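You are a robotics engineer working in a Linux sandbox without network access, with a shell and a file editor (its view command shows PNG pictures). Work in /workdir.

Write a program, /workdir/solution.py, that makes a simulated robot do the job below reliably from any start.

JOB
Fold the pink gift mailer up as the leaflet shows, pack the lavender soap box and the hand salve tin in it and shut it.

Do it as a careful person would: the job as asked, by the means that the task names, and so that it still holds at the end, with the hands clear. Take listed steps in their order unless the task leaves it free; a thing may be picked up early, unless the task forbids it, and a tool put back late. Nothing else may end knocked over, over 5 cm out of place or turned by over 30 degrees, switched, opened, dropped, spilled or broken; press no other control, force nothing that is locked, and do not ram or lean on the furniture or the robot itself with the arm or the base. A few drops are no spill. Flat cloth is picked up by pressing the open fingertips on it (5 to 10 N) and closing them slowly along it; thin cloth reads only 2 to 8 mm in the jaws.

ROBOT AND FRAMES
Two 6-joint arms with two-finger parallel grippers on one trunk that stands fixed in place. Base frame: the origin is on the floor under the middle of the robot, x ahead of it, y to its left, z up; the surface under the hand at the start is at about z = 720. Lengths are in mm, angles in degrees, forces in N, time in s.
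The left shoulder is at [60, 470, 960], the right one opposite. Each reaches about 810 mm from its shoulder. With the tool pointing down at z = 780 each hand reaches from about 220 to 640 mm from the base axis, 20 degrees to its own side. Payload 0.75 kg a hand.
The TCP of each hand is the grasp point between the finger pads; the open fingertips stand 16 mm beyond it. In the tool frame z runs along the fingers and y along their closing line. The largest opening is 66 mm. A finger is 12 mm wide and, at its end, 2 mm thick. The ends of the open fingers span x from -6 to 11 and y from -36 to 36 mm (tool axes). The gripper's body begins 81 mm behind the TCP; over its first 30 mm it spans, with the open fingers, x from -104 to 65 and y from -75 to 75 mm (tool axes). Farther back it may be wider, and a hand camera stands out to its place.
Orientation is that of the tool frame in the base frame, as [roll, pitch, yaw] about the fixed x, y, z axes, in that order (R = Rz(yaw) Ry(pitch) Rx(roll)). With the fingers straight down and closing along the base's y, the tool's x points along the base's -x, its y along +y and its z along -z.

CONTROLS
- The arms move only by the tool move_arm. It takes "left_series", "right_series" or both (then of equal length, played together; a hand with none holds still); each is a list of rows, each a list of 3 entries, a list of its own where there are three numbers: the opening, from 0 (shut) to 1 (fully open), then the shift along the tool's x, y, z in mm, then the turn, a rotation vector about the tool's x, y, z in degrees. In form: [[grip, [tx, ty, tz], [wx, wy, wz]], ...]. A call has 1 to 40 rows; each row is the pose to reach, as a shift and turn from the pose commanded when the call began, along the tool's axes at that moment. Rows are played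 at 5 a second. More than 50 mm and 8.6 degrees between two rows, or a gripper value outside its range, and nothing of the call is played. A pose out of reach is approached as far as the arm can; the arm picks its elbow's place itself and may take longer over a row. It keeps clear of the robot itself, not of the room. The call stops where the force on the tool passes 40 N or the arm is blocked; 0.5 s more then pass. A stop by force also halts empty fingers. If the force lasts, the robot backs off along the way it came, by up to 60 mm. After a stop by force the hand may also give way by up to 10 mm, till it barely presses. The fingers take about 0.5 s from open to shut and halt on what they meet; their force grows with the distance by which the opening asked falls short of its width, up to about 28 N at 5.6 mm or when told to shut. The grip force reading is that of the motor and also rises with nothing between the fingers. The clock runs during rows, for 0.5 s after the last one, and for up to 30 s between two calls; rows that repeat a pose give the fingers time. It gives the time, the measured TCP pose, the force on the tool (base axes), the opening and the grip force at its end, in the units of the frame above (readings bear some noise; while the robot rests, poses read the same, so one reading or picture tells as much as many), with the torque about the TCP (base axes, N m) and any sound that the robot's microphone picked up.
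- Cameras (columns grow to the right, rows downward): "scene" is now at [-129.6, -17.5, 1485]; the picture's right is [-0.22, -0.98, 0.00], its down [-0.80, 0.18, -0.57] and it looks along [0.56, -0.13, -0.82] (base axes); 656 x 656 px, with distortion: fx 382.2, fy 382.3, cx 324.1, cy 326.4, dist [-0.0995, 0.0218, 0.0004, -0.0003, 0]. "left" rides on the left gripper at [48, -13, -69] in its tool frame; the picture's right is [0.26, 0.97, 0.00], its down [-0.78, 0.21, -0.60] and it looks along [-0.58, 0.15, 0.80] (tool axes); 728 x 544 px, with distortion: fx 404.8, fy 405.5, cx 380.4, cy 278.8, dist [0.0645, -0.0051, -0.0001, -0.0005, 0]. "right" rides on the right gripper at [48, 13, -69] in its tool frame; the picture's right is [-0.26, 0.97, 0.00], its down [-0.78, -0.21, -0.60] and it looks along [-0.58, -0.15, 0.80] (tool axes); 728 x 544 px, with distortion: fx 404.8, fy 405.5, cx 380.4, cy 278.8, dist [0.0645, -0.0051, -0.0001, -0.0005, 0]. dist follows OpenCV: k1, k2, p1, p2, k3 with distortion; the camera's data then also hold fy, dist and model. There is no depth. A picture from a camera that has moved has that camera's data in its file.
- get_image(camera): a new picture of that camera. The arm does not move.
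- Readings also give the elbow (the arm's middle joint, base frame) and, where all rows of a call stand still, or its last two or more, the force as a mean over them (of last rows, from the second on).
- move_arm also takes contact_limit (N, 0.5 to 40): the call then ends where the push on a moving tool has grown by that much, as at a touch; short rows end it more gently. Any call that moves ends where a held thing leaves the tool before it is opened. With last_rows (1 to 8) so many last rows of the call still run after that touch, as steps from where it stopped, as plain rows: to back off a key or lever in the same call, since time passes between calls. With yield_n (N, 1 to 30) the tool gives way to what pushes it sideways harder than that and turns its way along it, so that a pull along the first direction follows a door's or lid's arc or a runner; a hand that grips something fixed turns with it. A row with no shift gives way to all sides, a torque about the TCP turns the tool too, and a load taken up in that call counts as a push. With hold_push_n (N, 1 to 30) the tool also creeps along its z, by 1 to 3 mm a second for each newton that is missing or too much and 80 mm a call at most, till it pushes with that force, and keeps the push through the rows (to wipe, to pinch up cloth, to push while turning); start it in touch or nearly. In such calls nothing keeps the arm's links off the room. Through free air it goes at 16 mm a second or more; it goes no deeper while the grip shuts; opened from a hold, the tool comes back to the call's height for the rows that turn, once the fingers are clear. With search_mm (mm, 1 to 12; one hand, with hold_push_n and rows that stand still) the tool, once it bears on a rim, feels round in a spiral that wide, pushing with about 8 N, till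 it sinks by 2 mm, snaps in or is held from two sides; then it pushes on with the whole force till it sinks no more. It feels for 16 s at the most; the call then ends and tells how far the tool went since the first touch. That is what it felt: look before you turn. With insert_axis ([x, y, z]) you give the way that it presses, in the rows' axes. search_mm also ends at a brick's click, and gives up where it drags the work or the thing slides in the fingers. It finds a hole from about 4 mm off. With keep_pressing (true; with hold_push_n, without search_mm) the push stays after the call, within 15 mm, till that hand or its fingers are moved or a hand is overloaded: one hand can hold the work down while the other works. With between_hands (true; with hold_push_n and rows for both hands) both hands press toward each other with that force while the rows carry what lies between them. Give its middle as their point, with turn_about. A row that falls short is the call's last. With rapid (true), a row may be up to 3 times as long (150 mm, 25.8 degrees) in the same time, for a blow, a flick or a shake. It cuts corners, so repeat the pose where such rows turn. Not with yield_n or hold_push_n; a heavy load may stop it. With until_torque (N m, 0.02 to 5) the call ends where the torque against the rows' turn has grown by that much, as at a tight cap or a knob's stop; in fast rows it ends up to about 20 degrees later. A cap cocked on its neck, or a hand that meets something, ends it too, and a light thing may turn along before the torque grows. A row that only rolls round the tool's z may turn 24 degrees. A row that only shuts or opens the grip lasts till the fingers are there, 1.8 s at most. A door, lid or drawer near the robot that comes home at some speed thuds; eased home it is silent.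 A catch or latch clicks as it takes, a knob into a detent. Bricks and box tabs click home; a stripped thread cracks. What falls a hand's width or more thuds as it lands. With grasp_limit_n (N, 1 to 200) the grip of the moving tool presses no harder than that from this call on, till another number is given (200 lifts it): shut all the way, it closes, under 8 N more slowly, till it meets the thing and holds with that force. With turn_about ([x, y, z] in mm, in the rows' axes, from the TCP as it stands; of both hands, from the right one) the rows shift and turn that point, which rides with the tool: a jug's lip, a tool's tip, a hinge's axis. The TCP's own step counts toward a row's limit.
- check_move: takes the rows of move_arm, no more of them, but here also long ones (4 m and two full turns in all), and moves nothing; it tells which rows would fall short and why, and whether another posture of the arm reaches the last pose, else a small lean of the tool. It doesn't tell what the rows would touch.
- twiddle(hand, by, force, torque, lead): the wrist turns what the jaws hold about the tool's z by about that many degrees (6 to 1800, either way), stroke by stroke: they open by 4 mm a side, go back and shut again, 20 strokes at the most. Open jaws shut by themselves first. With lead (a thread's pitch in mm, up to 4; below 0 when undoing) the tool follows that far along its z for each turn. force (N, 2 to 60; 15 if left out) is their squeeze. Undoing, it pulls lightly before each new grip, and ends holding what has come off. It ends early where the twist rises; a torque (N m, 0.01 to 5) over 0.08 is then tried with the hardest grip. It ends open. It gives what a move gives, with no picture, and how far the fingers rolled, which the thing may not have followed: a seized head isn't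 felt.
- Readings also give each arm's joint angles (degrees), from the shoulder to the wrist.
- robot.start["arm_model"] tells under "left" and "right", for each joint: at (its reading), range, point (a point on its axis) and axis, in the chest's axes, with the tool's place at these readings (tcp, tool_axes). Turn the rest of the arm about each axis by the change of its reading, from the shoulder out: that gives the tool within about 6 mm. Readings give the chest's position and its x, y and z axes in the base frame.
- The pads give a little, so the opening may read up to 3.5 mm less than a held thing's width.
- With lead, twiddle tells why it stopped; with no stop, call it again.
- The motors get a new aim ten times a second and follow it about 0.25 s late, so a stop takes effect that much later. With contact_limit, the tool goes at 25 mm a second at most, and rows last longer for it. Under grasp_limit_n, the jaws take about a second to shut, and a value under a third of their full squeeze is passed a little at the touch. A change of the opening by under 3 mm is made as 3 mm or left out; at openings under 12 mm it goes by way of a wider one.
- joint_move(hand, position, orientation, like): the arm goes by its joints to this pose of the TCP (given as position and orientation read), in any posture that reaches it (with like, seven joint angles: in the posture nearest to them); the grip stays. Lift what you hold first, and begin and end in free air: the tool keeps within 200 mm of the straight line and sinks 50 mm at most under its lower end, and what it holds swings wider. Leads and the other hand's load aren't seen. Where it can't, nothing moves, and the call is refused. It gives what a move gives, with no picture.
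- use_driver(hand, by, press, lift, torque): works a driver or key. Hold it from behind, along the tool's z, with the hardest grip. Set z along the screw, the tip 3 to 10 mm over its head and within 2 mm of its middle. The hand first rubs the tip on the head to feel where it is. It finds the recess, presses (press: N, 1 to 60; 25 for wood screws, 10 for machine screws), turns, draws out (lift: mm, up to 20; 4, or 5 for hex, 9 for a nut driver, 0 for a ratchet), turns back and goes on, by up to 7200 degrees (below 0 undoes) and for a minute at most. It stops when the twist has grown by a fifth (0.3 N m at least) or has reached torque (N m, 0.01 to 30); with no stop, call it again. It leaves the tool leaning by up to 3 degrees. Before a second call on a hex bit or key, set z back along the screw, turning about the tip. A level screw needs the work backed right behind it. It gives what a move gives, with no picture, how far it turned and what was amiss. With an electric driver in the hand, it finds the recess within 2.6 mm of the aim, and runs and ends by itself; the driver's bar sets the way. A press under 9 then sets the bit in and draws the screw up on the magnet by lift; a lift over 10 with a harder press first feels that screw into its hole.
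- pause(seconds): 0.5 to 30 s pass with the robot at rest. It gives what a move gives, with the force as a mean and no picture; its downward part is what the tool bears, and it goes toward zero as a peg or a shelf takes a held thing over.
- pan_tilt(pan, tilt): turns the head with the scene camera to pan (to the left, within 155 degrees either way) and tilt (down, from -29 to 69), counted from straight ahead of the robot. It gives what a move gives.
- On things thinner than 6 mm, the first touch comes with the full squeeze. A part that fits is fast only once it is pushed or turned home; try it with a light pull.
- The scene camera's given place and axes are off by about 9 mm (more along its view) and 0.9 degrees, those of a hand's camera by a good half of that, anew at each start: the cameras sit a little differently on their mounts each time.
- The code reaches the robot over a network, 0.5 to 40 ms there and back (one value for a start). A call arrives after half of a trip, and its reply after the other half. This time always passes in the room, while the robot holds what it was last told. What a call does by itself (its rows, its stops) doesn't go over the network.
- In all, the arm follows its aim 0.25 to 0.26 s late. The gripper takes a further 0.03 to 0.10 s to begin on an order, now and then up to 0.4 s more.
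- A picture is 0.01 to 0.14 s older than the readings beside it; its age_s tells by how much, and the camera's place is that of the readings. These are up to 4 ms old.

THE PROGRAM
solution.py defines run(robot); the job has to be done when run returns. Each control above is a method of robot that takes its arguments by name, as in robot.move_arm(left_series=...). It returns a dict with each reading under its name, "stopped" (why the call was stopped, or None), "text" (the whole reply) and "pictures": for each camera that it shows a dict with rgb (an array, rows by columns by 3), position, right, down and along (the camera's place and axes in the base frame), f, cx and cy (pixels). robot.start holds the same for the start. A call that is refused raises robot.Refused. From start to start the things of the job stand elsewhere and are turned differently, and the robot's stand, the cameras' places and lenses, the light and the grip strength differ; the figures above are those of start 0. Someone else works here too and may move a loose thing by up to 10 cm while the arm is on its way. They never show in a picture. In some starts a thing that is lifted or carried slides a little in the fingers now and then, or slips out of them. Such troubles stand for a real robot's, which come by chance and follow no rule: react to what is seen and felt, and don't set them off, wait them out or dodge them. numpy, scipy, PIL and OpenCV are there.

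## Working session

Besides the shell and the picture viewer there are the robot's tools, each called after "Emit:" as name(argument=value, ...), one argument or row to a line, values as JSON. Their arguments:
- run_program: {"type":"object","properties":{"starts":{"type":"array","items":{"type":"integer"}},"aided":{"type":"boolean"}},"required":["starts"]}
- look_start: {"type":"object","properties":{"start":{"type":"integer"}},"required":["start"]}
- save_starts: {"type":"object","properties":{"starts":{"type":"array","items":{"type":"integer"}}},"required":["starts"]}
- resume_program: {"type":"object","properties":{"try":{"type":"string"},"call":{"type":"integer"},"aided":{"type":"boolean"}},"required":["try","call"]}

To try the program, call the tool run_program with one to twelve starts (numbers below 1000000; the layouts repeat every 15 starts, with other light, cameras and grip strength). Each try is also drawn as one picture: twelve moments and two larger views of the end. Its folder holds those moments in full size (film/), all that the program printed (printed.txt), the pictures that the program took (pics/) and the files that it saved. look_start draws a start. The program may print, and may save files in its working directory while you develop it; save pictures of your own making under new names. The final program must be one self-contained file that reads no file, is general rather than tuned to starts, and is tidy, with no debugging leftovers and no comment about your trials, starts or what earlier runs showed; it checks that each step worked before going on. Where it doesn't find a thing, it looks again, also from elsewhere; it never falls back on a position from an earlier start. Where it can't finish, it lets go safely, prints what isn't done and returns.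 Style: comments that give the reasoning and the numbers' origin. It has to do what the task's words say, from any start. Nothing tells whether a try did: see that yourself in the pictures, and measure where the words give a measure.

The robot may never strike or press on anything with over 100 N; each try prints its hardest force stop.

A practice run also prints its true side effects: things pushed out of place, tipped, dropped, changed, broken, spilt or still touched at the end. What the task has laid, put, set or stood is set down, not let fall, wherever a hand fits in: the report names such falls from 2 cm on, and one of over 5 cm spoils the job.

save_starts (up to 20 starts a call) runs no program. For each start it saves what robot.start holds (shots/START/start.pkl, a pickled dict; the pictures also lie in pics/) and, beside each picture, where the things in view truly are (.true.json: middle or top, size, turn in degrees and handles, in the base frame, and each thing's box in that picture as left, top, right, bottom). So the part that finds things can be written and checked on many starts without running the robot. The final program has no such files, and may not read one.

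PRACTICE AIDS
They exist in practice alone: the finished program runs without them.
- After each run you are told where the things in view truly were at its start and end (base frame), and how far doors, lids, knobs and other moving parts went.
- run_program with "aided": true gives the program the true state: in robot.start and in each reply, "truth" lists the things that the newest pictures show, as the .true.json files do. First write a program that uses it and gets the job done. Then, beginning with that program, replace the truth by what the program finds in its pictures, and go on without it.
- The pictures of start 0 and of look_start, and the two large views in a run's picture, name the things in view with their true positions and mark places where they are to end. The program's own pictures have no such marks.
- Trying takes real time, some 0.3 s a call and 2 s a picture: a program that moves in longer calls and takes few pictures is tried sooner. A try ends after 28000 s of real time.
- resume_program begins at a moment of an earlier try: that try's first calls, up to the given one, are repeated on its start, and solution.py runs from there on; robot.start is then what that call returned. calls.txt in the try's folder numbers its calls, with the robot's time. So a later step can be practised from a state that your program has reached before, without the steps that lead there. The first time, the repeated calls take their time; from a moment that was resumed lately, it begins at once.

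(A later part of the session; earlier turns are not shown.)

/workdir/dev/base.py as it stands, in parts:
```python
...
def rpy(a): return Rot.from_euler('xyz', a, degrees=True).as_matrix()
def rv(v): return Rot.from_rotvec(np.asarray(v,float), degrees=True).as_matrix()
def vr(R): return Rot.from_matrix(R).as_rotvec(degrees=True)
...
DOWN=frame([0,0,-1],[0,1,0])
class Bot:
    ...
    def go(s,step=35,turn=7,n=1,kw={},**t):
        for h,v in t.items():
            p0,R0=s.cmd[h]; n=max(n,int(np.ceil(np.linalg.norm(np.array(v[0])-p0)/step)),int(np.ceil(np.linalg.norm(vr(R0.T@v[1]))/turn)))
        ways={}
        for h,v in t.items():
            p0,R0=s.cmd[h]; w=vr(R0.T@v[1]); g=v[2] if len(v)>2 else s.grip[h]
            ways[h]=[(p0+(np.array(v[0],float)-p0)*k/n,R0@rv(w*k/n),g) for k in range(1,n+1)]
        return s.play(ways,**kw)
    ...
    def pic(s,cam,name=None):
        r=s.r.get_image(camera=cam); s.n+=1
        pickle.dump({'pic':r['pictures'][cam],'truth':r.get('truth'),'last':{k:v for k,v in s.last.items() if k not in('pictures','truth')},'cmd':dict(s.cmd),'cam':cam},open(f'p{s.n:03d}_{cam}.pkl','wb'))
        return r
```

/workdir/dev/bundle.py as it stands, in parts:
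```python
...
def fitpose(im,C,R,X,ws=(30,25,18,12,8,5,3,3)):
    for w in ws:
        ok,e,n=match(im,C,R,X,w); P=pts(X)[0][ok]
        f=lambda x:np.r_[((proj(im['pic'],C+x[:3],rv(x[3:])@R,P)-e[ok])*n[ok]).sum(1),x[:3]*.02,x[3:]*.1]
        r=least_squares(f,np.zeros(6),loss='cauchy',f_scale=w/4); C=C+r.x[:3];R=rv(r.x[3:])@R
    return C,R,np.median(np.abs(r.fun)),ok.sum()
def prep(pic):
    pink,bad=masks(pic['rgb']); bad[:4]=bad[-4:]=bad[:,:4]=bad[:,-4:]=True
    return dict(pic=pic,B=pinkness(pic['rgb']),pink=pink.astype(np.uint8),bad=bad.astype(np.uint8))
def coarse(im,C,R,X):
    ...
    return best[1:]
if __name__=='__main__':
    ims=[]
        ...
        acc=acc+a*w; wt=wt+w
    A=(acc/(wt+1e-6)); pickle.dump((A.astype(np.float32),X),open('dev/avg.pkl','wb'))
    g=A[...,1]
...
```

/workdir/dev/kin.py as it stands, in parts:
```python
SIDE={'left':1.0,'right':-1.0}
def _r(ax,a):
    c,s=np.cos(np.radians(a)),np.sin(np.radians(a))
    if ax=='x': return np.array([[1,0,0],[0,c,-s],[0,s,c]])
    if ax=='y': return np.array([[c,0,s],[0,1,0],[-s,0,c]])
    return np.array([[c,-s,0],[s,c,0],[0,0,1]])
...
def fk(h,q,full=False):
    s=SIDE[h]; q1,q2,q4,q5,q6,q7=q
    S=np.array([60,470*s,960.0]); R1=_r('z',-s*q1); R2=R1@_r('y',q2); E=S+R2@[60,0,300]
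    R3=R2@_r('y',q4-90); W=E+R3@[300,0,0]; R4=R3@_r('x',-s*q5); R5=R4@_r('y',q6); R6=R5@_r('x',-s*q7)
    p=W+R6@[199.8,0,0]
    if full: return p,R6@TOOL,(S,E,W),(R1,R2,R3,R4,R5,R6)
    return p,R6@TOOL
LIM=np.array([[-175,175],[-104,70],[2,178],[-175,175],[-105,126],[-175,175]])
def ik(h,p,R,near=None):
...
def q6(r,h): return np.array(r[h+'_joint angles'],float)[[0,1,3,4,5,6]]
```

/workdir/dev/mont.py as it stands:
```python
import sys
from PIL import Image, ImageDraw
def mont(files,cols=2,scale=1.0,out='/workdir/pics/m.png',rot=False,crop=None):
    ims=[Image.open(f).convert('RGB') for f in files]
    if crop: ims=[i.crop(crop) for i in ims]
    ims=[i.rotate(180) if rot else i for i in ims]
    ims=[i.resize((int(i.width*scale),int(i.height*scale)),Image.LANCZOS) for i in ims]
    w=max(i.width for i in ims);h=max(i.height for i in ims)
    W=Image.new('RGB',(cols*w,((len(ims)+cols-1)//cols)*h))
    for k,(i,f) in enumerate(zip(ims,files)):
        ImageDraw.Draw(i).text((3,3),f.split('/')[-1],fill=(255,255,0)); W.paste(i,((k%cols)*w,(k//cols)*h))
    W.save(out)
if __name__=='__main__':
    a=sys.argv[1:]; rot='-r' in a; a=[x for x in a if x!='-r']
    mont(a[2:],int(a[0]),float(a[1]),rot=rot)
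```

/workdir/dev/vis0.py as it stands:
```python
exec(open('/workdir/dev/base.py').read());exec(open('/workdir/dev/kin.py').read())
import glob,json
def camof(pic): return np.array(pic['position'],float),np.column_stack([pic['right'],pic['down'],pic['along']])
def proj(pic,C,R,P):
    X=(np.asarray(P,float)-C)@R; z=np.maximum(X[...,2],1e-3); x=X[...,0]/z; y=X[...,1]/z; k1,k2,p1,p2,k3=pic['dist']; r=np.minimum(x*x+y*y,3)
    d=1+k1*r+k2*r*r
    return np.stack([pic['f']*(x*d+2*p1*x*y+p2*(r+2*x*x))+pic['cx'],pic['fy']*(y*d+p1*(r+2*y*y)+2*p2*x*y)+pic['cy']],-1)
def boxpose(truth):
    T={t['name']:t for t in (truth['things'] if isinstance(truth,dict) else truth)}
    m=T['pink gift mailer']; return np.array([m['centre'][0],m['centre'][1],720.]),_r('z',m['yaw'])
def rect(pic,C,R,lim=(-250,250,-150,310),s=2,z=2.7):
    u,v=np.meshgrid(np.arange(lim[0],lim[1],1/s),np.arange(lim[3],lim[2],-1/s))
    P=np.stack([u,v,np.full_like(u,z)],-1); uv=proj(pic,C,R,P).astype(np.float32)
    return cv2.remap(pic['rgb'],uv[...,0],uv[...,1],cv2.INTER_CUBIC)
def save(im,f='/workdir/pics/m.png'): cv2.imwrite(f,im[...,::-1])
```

```bash
cd /workdir; cat > dev/e1.py <<'EOF'
def body_ok(p,R):
    P=np.array([[x,y,z] for x,y,z in [(-37,75,-80),(-37,-75,-80),(32,75,-80),(32,-75,-80),(32,75,-102),(32,-75,-102),(-37,75,-102),(-37,-75,-102),(66,25,-80),(66,-25,-80),(-118,30,-120),(-118,-30,-120),(-95,30,-94),(-95,-30,-94),(0,36,16),(0,-36,16),(0,0,-200),(40,0,-200),(-40,0,-200)]])@R.T+p
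    return P[:,2].min()>745 and not ((P[:,0]<200)&(P[:,2]<860)).any() and P[:,0].max()<600
def run(robot):
    b=Bot(robot); rng=np.random.default_rng(1)
    home={'left':[330,330,950],'right':[330,-330,950]}
    b.go(left=(home['left'],DOWN),right=(home['right'],DOWN))
    for h in ('left','right'):
        s=SIDE[h]; k=0
        while k<26:
            R=rv([-s*rng.uniform(-10,50),rng.uniform(-25,35),0])@rv([0,0,-s*rng.uniform(-70,140)])@DOWN
            al=R@[-0.58,0.15*s,0.8]
            if al[2]>-0.6: continue
            tgt=np.array([350+rng.uniform(-50,50),rng.uniform(-60,60),722]); C=tgt-al*rng.uniform(190,300); p=C-R@[48,-13*s,-69]
            p0,R0=b.cmd[h]; w=vr(R0.T@R); ok=True
            for t in np.linspace(0,1,15):
                pp,RR=p0+(p-p0)*t,R0@rv(w*t); q=ik(h,pp,RR,q6(b.last,h))
                if q is None or (q<LIM[:,0]+8).any() or (q>LIM[:,1]-4).any() or q[2]<30 or q[4]<15 or not body_ok(pp,RR): ok=False;break
            if not ok: continue
            b.go(**{h:(p,R)}); b.pic(h); k+=1
        b.go(**{h:(b.cmd[h][0]+[0,0,60],b.cmd[h][1])})
        b.go(**{h:(home[h],DOWN)})
        for g in (0.75,0.5,0.25,0.0,1):
            b.go(n=3,**{h:([330,s*150,800],DOWN,g)}); b.pic(h)
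        b.go(**{h:(home[h],DOWN)})
EOF
cat dev/base.py dev/kin.py dev/e1.py > solution.py
```

```text
(no output)
```

Emit:
run_program(
  starts=[12,5],
  aided=true,
)

```text
start 12: the program ran to its end; ended at 156 s after 131 calls; force stops 0; side effects: none; picture: runs/007_start12/film.png
truly, at the start (base frame, mm): pink gift mailer middle [321.0, -16.0, 721.0], turned -89.0 degrees; lavender soap box middle [329.0, -363.0, 733.0], turned -86.0 degrees; pink gift mailer inside top [325.0, -16.0, 723.0], turned -89.0 degrees; hand salve tin middle [422.0, -363.0, 732.0], turned -90.0 degrees; pink gift mailer front wall middle [231.0, -18.0, 721.0], turned to 0.0 degrees (shut 90.0, open 0.0); pink gift mailer right front ear middle [233.0, -134.0, 721.0], turned to -0.0 degrees (shut 90.0, open 0.0); pink gift mailer right outer wall middle [322.0, -141.0, 721.0], turned to -0.0 degrees (shut 90.0, open 0.0); pink gift mailer back wall middle [411.0, -15.0, 721.0], turned to -0.0 degrees (shut 90.0, open 0.0); pink gift mailer left front ear middle [230.0, 99.0, 721.0], turned to -0.0 degrees (shut 90.0, open 0.0); pink gift mailer right wall top middle [323.0, -176.0, 721.0], turned to 0.0 degrees (shut 90.0, open 0.0); pink gift mailer left outer wall middle [319.0, 109.0, 721.0], turned to -0.0 degrees (shut 90.0, open 0.0); pink gift mailer right back ear middle [411.0, -131.0, 721.0], turned to 0.0 degrees (shut 90.0, open 0.0); outer shower door middle [168.0, -645.0, 944.0], slid to 0.0 (shut 0.0, open 580.0); bamboo gift tray middle [374.0, -363.0, 725.0], turned -90.0 degrees; pink gift mailer right inner wall middle [323.0, -210.0, 721.0], turned to 0.0 degrees (shut 90.0, open 0.0); pink gift mailer left wall top middle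 [319.0, 144.0, 721.0], turned to 0.0 degrees (shut 90.0, open 0.0)
truly, at the end (base frame, mm): pink gift mailer middle [321.0, -16.0, 721.0], turned -89.0 degrees; lavender soap box middle [329.0, -363.0, 733.0], turned -86.0 degrees; pink gift mailer inside top [325.0, -16.0, 723.0], turned -89.0 degrees; hand salve tin middle [422.0, -363.0, 732.0], turned -90.0 degrees; bamboo gift tray middle [374.0, -363.0, 725.0], turned -90.0 degrees; pink gift mailer right inner wall middle [323.0, -210.0, 721.0], turned to 0.0 degrees (shut 90.0, open 0.0); pink gift mailer left inner wall middle [318.0, 178.0, 721.0], turned to 0.0 degrees (shut 90.0, open 0.0); pink gift mailer right wall top middle [323.0, -176.0, 721.0], turned to 0.0 degrees (shut 90.0, open 0.0); pink gift mailer left wall top middle [319.0, 144.0, 721.0], turned to 0.0 degrees (shut 90.0, open 0.0); pink gift mailer right outer wall middle [322.0, -141.0, 721.0], turned to -0.0 degrees (shut 90.0, open 0.0); pink gift mailer right back ear middle [411.0, -131.0, 721.0], turned to 0.0 degrees (shut 90.0, open 0.0); pink gift mailer right front ear middle [233.0, -134.0, 721.0], turned to -0.0 degrees (shut 90.0, open 0.0); pink gift mailer left outer wall middle [319.0, 109.0, 721.0], turned to -0.0 degrees (shut 90.0, open 0.0); pink gift mailer left back ear middle [408.0, 101.0, 721.0], turned to 0.0 degrees (shut 90.0, open 0.0); pink gift mailer left front ear middle [230.0, 99.0, 721.0], turned to -0.0 degrees (shut 90.0, open 0.0); pink gift mailer right lid wing middle [502.0, -119.0, 721.0], turned to 0.0 degrees (shut 90.0, open 0.0)
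truly, parts that move: pink gift mailer front wall turns from 90 (shut) to 0 (open) degrees: 0 at the start, 0 to 0 on the way, 0 at the end; pink gift mailer right front ear turns from 90 (shut) to 0 (open) degrees: -0 at the start, -0 to -0 on the way, -0 at the end; pink gift mailer right outer wall turns from 90 (shut) to 0 (open) degrees: -0 at the start, -0 to -0 on the way, -0 at the end; pink gift mailer back wall turns from 90 (shut) to 0 (open) degrees: -0 at the start, -0 to -0 on the way, -0 at the end; pink gift mailer left front ear turns from 90 (shut) to 0 (open) degrees: -0 at the start, -0 to -0 on the way, -0 at the end; pink gift mailer right wall top turns from 90 (shut) to 0 (open) degrees: 0 at the start, 0 to 0 on the way, 0 at the end; pink gift mailer left outer wall turns from 90 (shut) to 0 (open) degrees: -0 at the start, -0 to -0 on the way, -0 at the end; pink gift mailer right back ear turns from 90 (shut) to 0 (open) degrees: 0 at the start, 0 to 0 on the way, 0 at the end

start 5: the program ran to its end; ended at 156 s after 131 calls; force stops 0; side effects: none; picture: runs/007_start5/film.png
truly, at the start (base frame, mm): pink gift mailer middle [302.0, -43.0, 721.0], turned -125.0 degrees; lavender soap box middle [311.0, -372.0, 733.0], turned -88.0 degrees; pink gift mailer inside top [306.0, -45.0, 723.0], turned -125.0 degrees; hand salve tin middle [404.0, -375.0, 732.0], turned -92.0 degrees; pink gift mailer left outer wall middle [374.0, 59.0, 721.0], turned to -0.0 degrees (shut 90.0, open 0.0); pink gift mailer back wall middle [376.0, -95.0, 721.0], turned to -0.0 degrees (shut 90.0, open 0.0); pink gift mailer left back ear middle [442.0, 1.0, 721.0], turned to 0.0 degrees (shut 90.0, open 0.0); pink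 gift mailer left wall top middle [394.0, 88.0, 721.0], turned to 0.0 degrees (shut 90.0, open 0.0); pink gift mailer front wall middle [229.0, 9.0, 721.0], turned to 0.0 degrees (shut 90.0, open 0.0); pink gift mailer left front ear middle [296.0, 103.0, 721.0], turned to -0.0 degrees (shut 90.0, open 0.0); pink gift mailer left inner wall middle [414.0, 116.0, 721.0], turned to 0.0 degrees (shut 90.0, open 0.0); pink gift mailer left lid wing middle [510.0, -61.0, 721.0], turned to 0.0 degrees (shut 90.0, open 0.0); pink gift mailer lid middle [449.0, -146.0, 721.0], turned to -0.0 degrees (shut 90.0, open 0.0); pink gift mailer right outer wall middle [230.0, -145.0, 721.0], turned to -0.0 degrees (shut 90.0, open 0.0); pink gift mailer right back ear middle [308.0, -189.0, 721.0], turned to 0.0 degrees (shut 90.0, open 0.0); outer shower door middle [168.0, -645.0, 944.0], slid to 0.0 (shut 0.0, open 580.0)
truly, at the end (base frame, mm): pink gift mailer middle [302.0, -43.0, 721.0], turned -125.0 degrees; lavender soap box middle [311.0, -372.0, 733.0], turned -88.0 degrees; pink gift mailer inside top [306.0, -45.0, 723.0], turned -125.0 degrees; hand salve tin middle [404.0, -375.0, 732.0], turned -92.0 degrees; bamboo gift tray middle [356.0, -374.0, 725.0], turned -92.0 degrees; pink gift mailer right lid wing middle [389.0, -233.0, 721.0], turned to 0.0 degrees (shut 90.0, open 0.0); pink gift mailer right back ear middle [308.0, -189.0, 721.0], turned to 0.0 degrees (shut 90.0, open 0.0); pink gift mailer right inner wall middle [190.0, -202.0, 721.0], turned to 0.0 degrees (shut 90.0, open 0.0); pink gift mailer right wall top middle [210.0, -174.0, 721.0], turned to 0.0 degrees (shut 90.0, open 0.0); pink gift mailer right outer wall middle [230.0, -145.0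, 721.0], turned to -0.0 degrees (shut 90.0, open 0.0); pink gift mailer lid middle [449.0, -146.0, 721.0], turned to -0.0 degrees (shut 90.0, open 0.0); pink gift mailer left front ear middle [296.0, 103.0, 721.0], turned to -0.0 degrees (shut 90.0, open 0.0); pink gift mailer left inner wall middle [414.0, 116.0, 721.0], turned to 0.0 degrees (shut 90.0, open 0.0); pink gift mailer tuck flap middle [519.0, -195.0, 721.0], turned to -0.0 degrees (shut 90.0, open 0.0); pink gift mailer back wall middle [376.0, -95.0, 721.0], turned to -0.0 degrees (shut 90.0, open 0.0); pink gift mailer left wall top middle [394.0, 88.0, 721.0], turned to 0.0 degrees (shut 90.0, open 0.0)
truly, parts that move: pink gift mailer left outer wall turns from 90 (shut) to 0 (open) degrees: -0 at the start, -0 to -0 on the way, -0 at the end; pink gift mailer back wall turns from 90 (shut) to 0 (open) degrees: -0 at the start, -0 to -0 on the way, -0 at the end; pink gift mailer left back ear turns from 90 (shut) to 0 (open) degrees: 0 at the start, 0 to 0 on the way, 0 at the end; pink gift mailer left wall top turns from 90 (shut) to 0 (open) degrees: 0 at the start, 0 to 0 on the way, 0 at the end; pink gift mailer front wall turns from 90 (shut) to 0 (open) degrees: 0 at the start, 0 to 0 on the way, 0 at the end; pink gift mailer left front ear turns from 90 (shut) to 0 (open) degrees: -0 at the start, -0 to -0 on the way, -0 at the end; pink gift mailer left inner wall turns from 90 (shut) to 0 (open) degrees: 0 at the start, 0 to 0 on the way, 0 at the end; pink gift mailer left lid wing turns from 90 (shut) to 0 (open) degrees: 0 at the start, 0 to 0 on the way, 0 at the end
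```

```bash
cd /workdir; cat > dev/calfit.py <<'EOF'
import sys
exec(open('/workdir/dev/bundle.py').read().replace("__name__=='__main__'","False"))
X=pickle.load(open('dev/avg.pkl','rb'))[1]*1.007
REF={'front wall':(0,-90.04),'back wall':(0,90.67),'lid':(0,179.7),'outer wall':(124.95,0),'wall top':(159.9,0),'inner wall':(194.06,0),'back ear':(116.1,89.2),'front ear':(116.1,-89.2),'lid wing':(105,180.5)}
def truepose(truths):
    T={t['name']:t for tr in truths for t in tr}; A=[];B=[]
    for k,t in T.items():
        n=k.replace('pink gift mailer ','');sg=-1 if 'left' in n else 1; n=n.replace('left ','').replace('right ','')
        if n in REF: A.append((sg*REF[n][0],REF[n][1]));B.append(t['centre'][:2])
    A=np.array(A);B=np.array(B);a=A-A.mean(0);b=B-B.mean(0);th=np.degrees(np.arctan2((a[:,0]*b[:,1]-a[:,1]*b[:,0]).sum(),(a*b).sum()))
    R=_r('z',th); return np.r_[B.mean(0)-R[:2,:2]@A.mean(0),720],R
if __name__=='__main__':
  for run in sys.argv[1:]:
    D=[pickle.load(open(f,'rb')) for f in sorted(glob.glob(run+'/p*.pkl'))]
    o,Rb=truepose([d['truth'] for d in D]); out=[]
    for d in D:
        pic=d['pic']; im=prep(pic); C,R=camof(pic); C0,R0=Rb.T@(C-o),Rb.T@R
        try:
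            C1,R1=coarse(im,C0,R0,X); C1,R1,m,k=fitpose(im,C1,R1,X,(14,12,10,8,5,3,3))
        except Exception as e: continue
        if m<.2 and k>90: out.append(dict(h=d['cam'],last=d['last'],cmd=d['cmd'],C0=C,R0=R,C=o+Rb@C1,R=Rb@R1,m=m,k=k))
    print(run,len(D),len(out)); pickle.dump(out,open(run+'/cal.pk','wb'))
EOF
time python3 dev/calfit.py runs/007_start12 runs/007_start5
python3 - <<'EOF'
exec(open('/workdir/dev/vis0.py').read())
for run in ('007_start12',):
    for d in pickle.load(open(f'runs/{run}/cal.pk','rb')):
        h=d['h']; p=np.array(d['last'][h+'_position']); dR=d['R']@d['R0'].T; pt=d['C']+dR@(p-d['C0']); Rt=rpy(d['last'][h+'_orientation'])
        print(h,q6(d['last'],h),'dTCP',pt-p,'dR',vr(dR),'tool',Rt.T@vr(dR),d['k'])
EOF
```

```text
runs/007_start12 62 57
runs/007_start5 62 54
left [54.8 43.9 63.9 11.4 90.7 10.3] dTCP [-4.1 -9.3 -4.3] dR [-2.7  0.7  0.7] tool [ 2.5 -1.3  0.4] 211
left [ 62.6  13.4 110.   -9.1  51.  -18.9] dTCP [ -4.8 -11.6  -2.6] dR [-2.3  0.8  1. ] tool [ 0.9 -2.1 -1.4] 423
left [ 56.8  28.8  89.8 -12.2  48.3 -69.5] dTCP [-6.5 -7.9 -3. ] dR [-2.6  0.3  0.6] tool [-1.5 -1.8 -1.3] 254
left [69.9 34.  72.3  3.3 83.3 42.6] dTCP [-3.1 -8.7 -2.9] dR [-2.6  1.6  0.4] tool [3.  0.2 0.1] 370
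left [ 45.1  55.4  36.3  16.9 105.9 -25.6] dTCP [-6.  -9.2 -2.4] dR [-2.8 -0.   0.4] tool [ 0.8 -2.6  0.7] 320
left [ 55.   21.2 109.  -24.   39.8 -37. ] dTCP [-5.1 -9.6 -4.1] dR [-2.4  0.5  0.8] tool [-0.2 -2.  -1.6] 400
left [43.4 24.  97.7 47.7 63.5 28.9] dTCP [ 4.2 -8.3 -1. ] dR [-2.1 -0.3  1.6] tool [ 2.6 -0.4 -0.2] 322
left [ 39.6  56.8  37.1   4.1 103.7 -82.6] dTCP [-8.8 -6.6 -4.2] dR [-2.9 -0.3  0.2] tool [-1.8 -2.2  0.6] 387
left [68.6 54.3 44.7 -2.3 80.1 71.9] dTCP [-0.9 -6.7 -1.6] dR [-2.6  1.6  0.1] tool [ 2.6  1.8 -0.2] 250
left [ 39.3  19.5 111.8  49.3  49.  -14.7] dTCP [ 6.2 -8.8  0.2] dR [-1.4 -0.7  1.8] tool [ 1.1 -2.  -0.8] 377
left [ 62.8  39.5  72.6 -11.5  69.  -22.6] dTCP [-6.1 -9.7 -4.2] dR [-2.5  1.   0.4] tool [ 1.1 -2.4 -0.7] 219
left [48.3 21.4 99.6 24.8 60.4  8.9] dTCP [  2.1 -10.4  -1.2] dR [-2.3 -0.1  1.2] tool [ 2.1 -1.4 -0.4] 358
left [68.4 34.5 84.1  8.1 51.3 56.2] dTCP [ 0.4 -9.7  0.8] dR [-2.6  1.2  0.8] tool [ 2.7  0.7 -0.9] 276
left [ 56.9  16.3 111.4  -0.2  41.8   6.2] dTCP [ -0.4 -11.3  -0.9] dR [-2.2  0.4  1. ] tool [ 1.5 -1.5 -1.3] 296
left [54.6 38.6 80.1 33.4 42.7 86.5] dTCP [ 4.1 -4.4  0.2] dR [-2.6  0.2  1.3] tool [ 2.   1.9 -1. ] 143
left [46.9 45.  67.8 32.8 70.6 43.2] dTCP [ 1.8 -8.3 -1.2] dR [-2.6  0.1  1.3] tool [ 2.9  0.2 -0.2] 98
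left [ 52.5  22.5 117.9  93.4  26.6 -23.6] dTCP [ 9.1 -4.  -0.2] dR [-0.4 -0.2  2. ] tool [ 0.6 -1.5 -1.2] 240
left [ 45.4  15.9 115.4  43.6  49.5 -23.1] dTCP [  3.7 -11.    0.7] dR [-1.6 -0.5  1.8] tool [ 0.8 -2.2 -0.8] 325
left [ 39.4  53.   56.   23.2  96.8 -52.1] dTCP [ -6.8 -10.5  -1.8] dR [-2.7 -0.4  1.1] tool [-0.3 -2.8  0.6] 334
left [ 54.1  40.6  70.2  13.8  62.1 114.8] dTCP [-0.1 -3.  -2. ] dR [-3.1  0.5  0.7] tool [ 0.9  3.  -0.6] 188
left [55.1 37.3 84.7 36.8 35.7 55.3] dTCP [ 6.4 -5.7  1.8] dR [-2.2  0.1  1.6] tool [ 2.3  0.3 -1.3] 166
left [ 38.5  35.7  99.4  45.1  55.8 -54. ] dTCP [  2.1 -11.1   0.1] dR [-1.4 -0.9  2. ] tool [-0.5 -2.5 -0.6] 226
left [ 38.1  34.1  85.2  26.   73.6 -29.4] dTCP [ -1.2 -11.2  -1.9] dR [-2.3 -0.5  1.3] tool [ 0.8 -2.5 -0.1] 264
left [55.1 36.9 72.1 22.7 78.7 65.6] dTCP [-0.2 -6.9 -2.5] dR [-2.9  0.7  0.8] tool [2.7 1.5 0.2] 228
left [ 72.5  30.4  83.  -16.3  71.4   7.2] dTCP [-5.3 -9.8 -4.4] dR [-2.2  1.6  0.4] tool [ 2.3 -1.5 -0.7] 370
left [42.6 52.2 68.3 56.8 68.8 80.6] dTCP [ 1.8 -4.9 -1.4] dR [-2.4 -0.3  1.8] tool [2.  2.2 0.2] 195
left [ 49.6  27.1 104.4   0.7  48.4  48.8] dTCP [ 1.7 -7.2 -3.5] dR [-2.4  0.3  1.1] tool [ 2.4  0.3 -1.1] 121
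left [ 49.6  27.5 103.8   0.8  48.4  49.1] dTCP [ 2.  -7.4 -3.8] dR [-2.4  0.3  1.1] tool [ 2.4  0.3 -1.1] 158
right [ 70.1  11.6 121.5  -1.5  20.4  85.7] dTCP [2.5 0.2 1.6] dR [ 1.5 -0.1  0.8] tool [-1.5  0.5 -0.5] 283
right [51.6 43.3 71.8 32.9 53.6 96.7] dTCP [ 1.5 -1.3  0.1] dR [ 2.2 -0.9  0.3] tool [-1.4  1.6 -1.1] 172
right [ 78.5  37.1  84.1 -29.5  45.2 149.5] dTCP [-1.5 -2.4 -0.3] dR [0.9 0.8 1.3] tool [ 0.   1.7 -0.7] 321
right [ 44.   26.9 110.8  77.5  25.2  41. ] dTCP [ 4.1 -4.8 -2.7] dR [ 0.4 -1.8 -0.5] tool [-1.7 -0.4 -0.8] 161
right [ 40.5  26.8 118.4  77.9  49.8 -22.3] dTCP [ 7.1  1.6 -1.1] dR [ 1.4 -1.5 -0.9] tool [-1.3 -1.5 -1. ] 307
right [47.2 34.7 95.  59.8 31.5 52.7] dTCP [ 4.4 -3.3 -1. ] dR [ 1.3 -1.5 -0.4] tool [-1.9  0.2 -0.7] 124
right [48.7 18.7 98.4 38.5 57.4 64.8] dTCP [ 2.8  0.6 -0.5] dR [ 2.4 -0.9  0.1] tool [-2.1  0.9 -1.1] 290
right [35.2 41.  82.1 43.1 74.4 13.8] dTCP [ 3.7  3.2 -0.8] dR [ 2.6 -0.8 -0.3] tool [-2.3 -0.6 -1.4] 177
right [55.3 27.  93.5 11.7 60.4  3. ] dTCP [0.6 6.1 0.1] dR [2.1 0.7 0.9] tool [-1.9 -0.9 -1.1] 271
right [62.8 32.7 85.2 -5.3 68.  17.4] dTCP [-0.7  5.5 -1.1] dR [1.8 1.5 1.2] tool [-2.2 -0.5 -1.3] 260
right [ 42.6  23.4  98.4  11.8  62.3 -62. ] dTCP [-2.2  7.4  0.4] dR [1.7 0.1 0.9] tool [ 0.  -1.6 -1.2] 382
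right [ 71.5  28.8  95.3 -12.2  52.4  44.5] dTCP [-0.   4.1  0.3] dR [1.3 1.3 1.2] tool [-2.   0.2 -1. ] 276
right [61.7 46.9 65.4  3.3 70.3 50.8] dTCP [ 1.2  2.9 -0.3] dR [2.1 0.9 1.2] tool [-2.1  0.6 -1.4] 129
right [64.9 33.9 79.7  0.8 68.7 43. ] dTCP [ 0.7  4.6 -0.2] dR [2.  1.2 1.1] tool [-2.3  0.3 -1.2] 265
right [ 66.7  13.7 109.   -4.   54.9  25.6] dTCP [-0.4  5.6 -0.2] dR [1.6 1.1 1.1] tool [-2.  -0.3 -1. ] 363
right [41.3 33.1 79.4 41.8 71.8 20.4] dTCP [3.6 3.2 0.6] dR [ 2.6 -0.8  0.2] tool [-2.2 -0.5 -1.6] 255
right [59.8 38.9 79.   4.5 63.1 46.6] dTCP [0.9 3.6 0.2] dR [2.2 0.9 1. ] tool [-2.3  0.5 -1.2] 161
right [47.9 37.3 81.5 24.7 59.8 25. ] dTCP [3.4 3.2 0.5] dR [ 2.2 -0.3  0.7] tool [-2.  -0.4 -1.2] 113
right [ 62.2  17.  111.2  47.1  26.6  35.9] dTCP [5.2 0.6 1. ] dR [ 1.6 -1.   0.2] tool [-1.6 -0.3 -0.9] 333
right [40.  53.6 52.  43.2 78.3 88.7] dTCP [ 1.1 -1.  -0.4] dR [ 2.7 -1.1 -0. ] tool [-1.7  1.7 -1.7] 229
right [ 65.2  23.1 105.2   0.9  47.3  23.3] dTCP [0.3 5.7 0.4] dR [1.6 0.9 0.9] tool [-1.8 -0.3 -0.8] 292
right [ 45.1  44.5  75.9  31.1  67.1 -33.9] dTCP [1.6 6.6 1.9] dR [ 2.2 -0.3  0.5] tool [-0.8 -1.7 -1.3] 179
right [48.6 36.4 94.2 45.1 39.6 -3.7] dTCP [5.3 2.9 1.6] dR [ 1.7 -0.8  0.3] tool [-1.3 -1.  -0.9] 160
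right [ 42.4  41.8  64.4  13.   79.9 -58.8] dTCP [-2.8  7.2  1. ] dR [2.1 0.3 1.2] tool [-0.2 -1.8 -1.6] 223
right [62.7 42.3 71.3 -4.6 69.8 38. ] dTCP [ 0.4  4.2 -0.6] dR [1.8 1.3 1.4] tool [-2.2  0.2 -1.4] 221
right [ 64.4  27.5  97.  -12.6  62.  -22.4] dTCP [-4.2  6.4 -2.1] dR [1.1 1.5 1. ] tool [-1.3 -1.3 -1.1] 318
right [ 49.5  27.9 103.8  -0.3  49.   49.3] dTCP [ 1.4  2.  -0.3] dR [1.9 0.4 0.9] tool [-1.9  0.4 -0.9] 141
right [ 49.5  28.  103.6  -0.4  48.8  50. ] dTCP [ 1.9  2.5 -0.9] dR [1.9 0.4 0.9] tool [-1.9  0.4 -0.9] 102
right [ 49.5  28.2 103.2  -0.3  49.2  50. ] dTCP [ 1.6  2.4 -0.5] dR [1.9 0.4 0.8] tool [-1.9  0.4 -0.8] 159
real	0m39.089s
user	0m38.688s
sys	0m0.504s
```

```bash
cd /workdir; cat > dev/errmodel.py <<'EOF'
exec(open('/workdir/dev/vis0.py').read())
from scipy.optimize import least_squares
np.set_printoptions(precision=2)
def axes(h,q):
    p,R,(S,E,W),Rs=fk(h,q,True); s=SIDE[h]
    return [S,S,E,W,W,W],[np.array([0,0,-s]),Rs[0][:,1],Rs[0][:,1],-s*Rs[2][:,0],Rs[3][:,1],-s*Rs[4][:,0]],p,R,(S,E,W)
def tau(h,q):
    O,A,p,R,(S,E,W)=axes(h,q)
    M=[(0.79,S+(E-S)*.7,1),(0.32,E+(W-E)*.35,2),(0.41,E+(W-E)*.85,3),(0.115,W+R[:,2]*45,4),(0.6,p+R@[-12,0,-100],5)]
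    return np.array([sum(m*np.cross((c-O[j])/1000,[0,0,-9.81])@A[j] for m,c,l in M if l>=j) for j in range(6)])
if __name__=='__main__':
  for run in ('007_start12','007_start5'):
    for h in ('left','right'):
        D=[d for d in pickle.load(open(f'runs/{run}/cal.pk','rb')) if d['h']==h and d['k']>140]
        for d in D:
            d['q']=q6(d['last'],h); d['t']=tau(h,d['q']); p=np.array(d['last'][h+'_position']);R=rpy(d['last'][h+'_orientation']); d['q']=ik(h,p,R,d['q'])
            d['c']=R.T@(d['C0']-p); d['Rc']=R.T@d['R0']
        for name,use in (('off',[1,0,0,0]),('off+comp',[1,1,0,0]),('off+comp+bl',[1,1,1,0]),('off+comp+base',[1,1,0,1]),('all',[1,1,1,1])):
            def f(x,prior=True):
                r=[]
                for d in D:
                    q=d['q']+x[6:12]+use[1]*x[12:18]*d['t']+use[2]*x[18:24]*np.tanh(d['t']/.05); p,R=fk(h,q)
                    if use[3]: B=rv([x[27],x[28],0]); S=np.array([60,470*SIDE[h],960]); p=S+B@(p-S)+x[24:27]; R=B@R
                    C=p+R@(d['c']+x[:3]); Rc=R@rv(x[3:6])@d['Rc']; dR=d['R']@Rc.T
                    tip=p+R[:,2]*16
                    r.append(np.r_[d['C']+dR@(tip-C)-tip,vr(dR)*3])
                r=np.array(r)
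                return np.r_[r.ravel(),x[:3]*.1,x[3:6]*1.0,x[6:]*.1] if prior else r
            s=least_squares(f,np.zeros(29),loss='soft_l1'); r=f(s.x,False); x=s.x
            print(run,h,name,'rms',r.std(0)/[1,1,1,3,3,3],'cam',x[:6],'off',x[6:12],*(['comp',x[13:18]] if use[1] else []),*(['bl',x[19:24]] if use[2] else []),*(['base',x[24:]] if use[3] else []))
  print(np.array([d['t'] for d in D[:6]]))
EOF
python3 dev/errmodel.py
```

```text
007_start12 left off rms [0.64 1.69 1.04 0.12 0.13 0.21] cam [-4.93 -1.21  6.61  0.03  0.22  0.07] off [ 0.01 -0.93  0.86  2.08 -1.77 -0.29]
007_start12 left off+comp rms [0.59 1.36 0.79 0.22 0.14 0.15] cam [-5.14 -1.16  7.85 -0.01  0.24  0.06] off [-0.05 -1.81  1.26  2.27 -1.7  -0.33] comp [ 0.1  -0.1   1.57 -0.32 -0.35]
007_start12 left off+comp+bl rms [0.54 1.34 0.8  0.22 0.15 0.15] cam [-5.15 -1.17  7.86 -0.01  0.26  0.07] off [-0.05 -0.9   0.61  2.25 -1.72 -0.32] comp [ 0.09 -0.09  1.63 -1.5  -0.15] bl [-0.9   0.61 -0.01  0.18 -0.02]
007_start12 left off+comp+base rms [0.25 0.18 0.18 0.05 0.05 0.09] cam [-5.35 -1.41  6.62 -0.19  0.28  0.02] off [-0.58 -0.12 -0.69  1.74 -1.44 -0.65] comp [-0.02  0.05  0.19  0.   -0.12] base [-7.52  2.04  0.88 -0.08  0.57]
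007_start12 left all rms [0.25 0.18 0.18 0.05 0.05 0.09] cam [-5.35 -1.4   6.63 -0.19  0.28  0.02] off [-0.58 -0.06 -0.34  1.73 -1.44 -0.65] comp [-0.02  0.04  0.05 -0.14 -0.12] bl [-0.06 -0.34  0.04  0.02  0.01] base [-7.5   2.04  0.85 -0.1   0.56]
007_start12 right off rms [0.27 0.9  0.4  0.1  0.12 0.13] cam [-4.17 -1.04  0.83 -0.52  0.12 -0.06] off [-0.06 -0.46  0.65  1.49 -1.15 -1.94]
007_start12 right off+comp rms [0.3  0.78 0.33 0.14 0.08 0.11] cam [-4.32 -1.05  1.4  -0.49  0.12 -0.05] off [-0.07 -0.82  0.69  1.56 -1.12 -1.95] comp [ 0.04  0.    0.66 -0.01 -1.81]
007_start12 right off+comp+bl rms [0.29 0.76 0.34 0.14 0.08 0.12] cam [-4.3  -1.04  1.36 -0.49  0.13 -0.05] off [-0.08 -0.41  0.35  1.58 -1.13 -1.95] comp [ 0.04  0.    0.85  0.12 -0.25] bl [-0.41  0.35 -0.04 -0.03 -0.12]
007_start12 right off+comp+base rms [0.22 0.23 0.19 0.07 0.06 0.08] cam [-4.74 -0.99  1.35 -0.37  0.17 -0.03] off [-0.46 -0.24 -0.04  1.38 -0.96 -2.24] comp [-0.    0.04  0.11  0.23 -0.28] base [-4.37 -0.51  0.05  0.06  0.21]
007_start12 right all rms [0.22 0.23 0.19 0.07 0.06 0.08] cam [-4.74 -0.99  1.35 -0.37  0.17 -0.03] off [-0.46 -0.12 -0.02  1.38 -0.96 -2.24] comp [-0.    0.04  0.1   0.25  0.19] bl [-0.12 -0.02  0.   -0.   -0.03] base [-4.37 -0.5   0.05  0.06  0.21]
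007_start5 left off rms [0.5  0.8  0.59 0.07 0.07 0.13] cam [ 1.22  3.28  2.57  0.23 -0.15  0.02] off [-1.15 -0.7   0.65  3.79 -0.25  1.1 ]
007_start5 left off+comp rms [0.44 0.64 0.39 0.09 0.13 0.12] cam [ 1.04  3.28  3.16  0.2  -0.11  0.01] off [-1.18 -1.28  0.74  3.89 -0.27  1.06] comp [ 0.06 -0.    0.78 -0.3   0.09]
007_start5 left off+comp+bl rms [0.42 0.64 0.39 0.08 0.13 0.12] cam [ 1.03  3.29  3.18  0.19 -0.11  0.  ] off [-1.18 -0.64  0.39  3.89 -0.27  1.06] comp [ 0.06 -0.01  0.69 -0.64  0.79] bl [-0.64  0.39  0.02  0.05 -0.04]
007_start5 left off+comp+base rms [0.23 0.23 0.23 0.05 0.04 0.09] cam [ 0.82  2.91  2.81  0.12 -0.09 -0.03] off [-1.26  0.06 -0.17  3.62 -0.2   1.07] comp [-0.01  0.02  0.14  0.05 -0.33] base [-2.77  2.49  1.06 -0.29  0.11]
007_start5 left all rms [0.22 0.24 0.23 0.04 0.04 0.09] cam [ 0.83  2.92  2.81  0.12 -0.09 -0.03] off [-1.26  0.04 -0.09  3.61 -0.2   1.07] comp [-0.01  0.02  0.08 -0.08  0.41] bl [ 0.04 -0.09  0.02  0.02 -0.04] base [-2.77  2.47  1.06 -0.3   0.11]
007_start5 right off rms [0.41 0.46 0.39 0.14 0.12 0.11] cam [-1.34 -0.19  0.78  0.36 -0.42 -0.01] off [-0.7  -0.04  0.09  1.86  0.72  0.97]
007_start5 right off+comp rms [0.41 0.35 0.39 0.11 0.13 0.11] cam [-1.44 -0.23  1.27  0.39 -0.41 -0.  ] off [-0.72 -0.25 -0.1   1.94  0.73  0.91] comp [ 0.02  0.08  0.61 -0.14  1.96]
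007_start5 right off+comp+bl rms [0.38 0.33 0.4  0.1  0.12 0.12] cam [-1.41 -0.22  1.22  0.41 -0.4  -0.01] off [-0.72 -0.12 -0.06  1.97  0.71  0.91] comp [0.01 0.09 1.18 0.2  0.17] bl [-0.12 -0.06 -0.13 -0.07  0.08]
007_start5 right off+comp+base rms [0.27 0.23 0.24 0.06 0.06 0.09] cam [-1.7   0.38  1.92  0.46 -0.5   0.03] off [-0.5   0.39 -0.53  1.77  0.83  1.19] comp [-0.03  0.01  0.11  0.    0.29] base [ 0.27 -3.68  0.9  -0.01  0.26]
007_start5 right all rms [0.24 0.23 0.24 0.06 0.06 0.09] cam [-1.67  0.38  1.88  0.46 -0.49  0.03] off [-0.5   0.19 -0.27  1.79  0.81  1.18] comp [-0.04  0.02  0.45  0.07 -0.43] bl [ 0.19 -0.27 -0.08 -0.02  0.02] base [ 0.28 -3.61  0.89 -0.02  0.27]
[[ 0.    5.22  2.83  0.06  0.29  0.03]
 [ 0.    8.21  3.29 -0.2   0.07  0.  ]
 [ 0.    7.6   3.08  0.24  0.04  0.03]
 [ 0.    5.87  2.18 -0.25 -0.3   0.05]
 [ 0.    7.31  2.98 -0.18  0.03  0.03]
 [ 0.    6.19  3.21 -0.24  0.03  0.02]]
```

```bash
cd /workdir; python3 - <<'EOF'
exec(open('/workdir/dev/errmodel.py').read().replace("__name__=='__main__'","False"))
for run in ('007_start12','007_start5'):
    D=[pickle.load(open(f,'rb')) for f in sorted(glob.glob(f'runs/{run}/p*.pkl'))]
    for h in SIDE:
        E=[];M=[];T=[];prev=None
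        for d in D:
            if d['cam']!=h: continue
            q0=q6(d['last'],h); q=ik(h,np.array(d['last'][h+'_position']),rpy(d['last'][h+'_orientation']),q0); qc=ik(h,*d['cmd'][h],q0)
            if prev is not None and np.abs(qc-prev[0]).max()>1:
                p0,R0=prev[1];p,R=d['cmd'][h]; qb=ik(h,p0+(p-p0)*.85,R0@rv(vr(R0.T@R)*.85),q0)
                E.append(q-qc);M.append(qc-qb);T.append(tau(h,q))
            prev=(qc,d['cmd'][h])
        E=np.array(E);M=np.array(M);T=np.array(T); o=[]
        for j in range(6):
            k=np.abs(M[:,j])>.7; A=np.c_[np.ones(k.sum()),np.sign(M[k,j])]
            if j in(1,2): A=np.c_[A,T[k,j]-T[:,j].mean(),np.sign(M[k,j])*(T[k,j]-T[:,j].mean())]
            x=np.linalg.lstsq(A,E[k,j],rcond=None)[0]; o.append(f'{x} sd {np.std(E[k,j]-A@x):.2f}')
        print(run,h,*o,sep=' | ')
EOF
python3 dev/mont.py 5 0.5 $(ls runs/007_start12/pics/*_left.png | tail -5) $(ls runs/007_start12/pics/*_right.png | tail -5)
```

```text
007_start12 | left | [-0.04 -0.16] sd 0.14 | [ 0.02 -0.7   0.18 -0.14] sd 0.32 | [ 0.28 -0.67 -1.11  0.32] sd 0.36 | [ 0.19 -0.33] sd 0.36 | [ 0.05 -0.22] sd 0.28 | [-0.22 -0.4 ] sd 0.38
007_start12 | right | [-0.17 -0.21] sd 0.12 | [ 0.75 -0.69  0.09 -0.16] sd 0.26 | [ 0.06 -0.54 -0.56 -0.39] sd 0.39 | [-0.69 -0.33] sd 0.29 | [ 0.19 -0.18] sd 0.29 | [ 0.28 -0.46] sd 0.29
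007_start5 | left | [ 0.03 -0.27] sd 0.16 | [-0.12 -0.82  0.22 -0.11] sd 0.34 | [ 0.43 -0.74 -0.89  0.22] sd 0.38 | [ 0.06 -0.27] sd 0.37 | [-0.11 -0.24] sd 0.29 | [-0.09 -0.39] sd 0.44
007_start5 | right | [-0.16 -0.12] sd 0.14 | [ 0.83 -0.76  0.09 -0.05] sd 0.31 | [-0.05 -0.56 -0.85 -0.73] sd 0.31 | [-1.19 -0.37] sd 0.42 | [ 0.01 -0.22] sd 0.25 | [ 0.6  -0.42] sd 0.39
```

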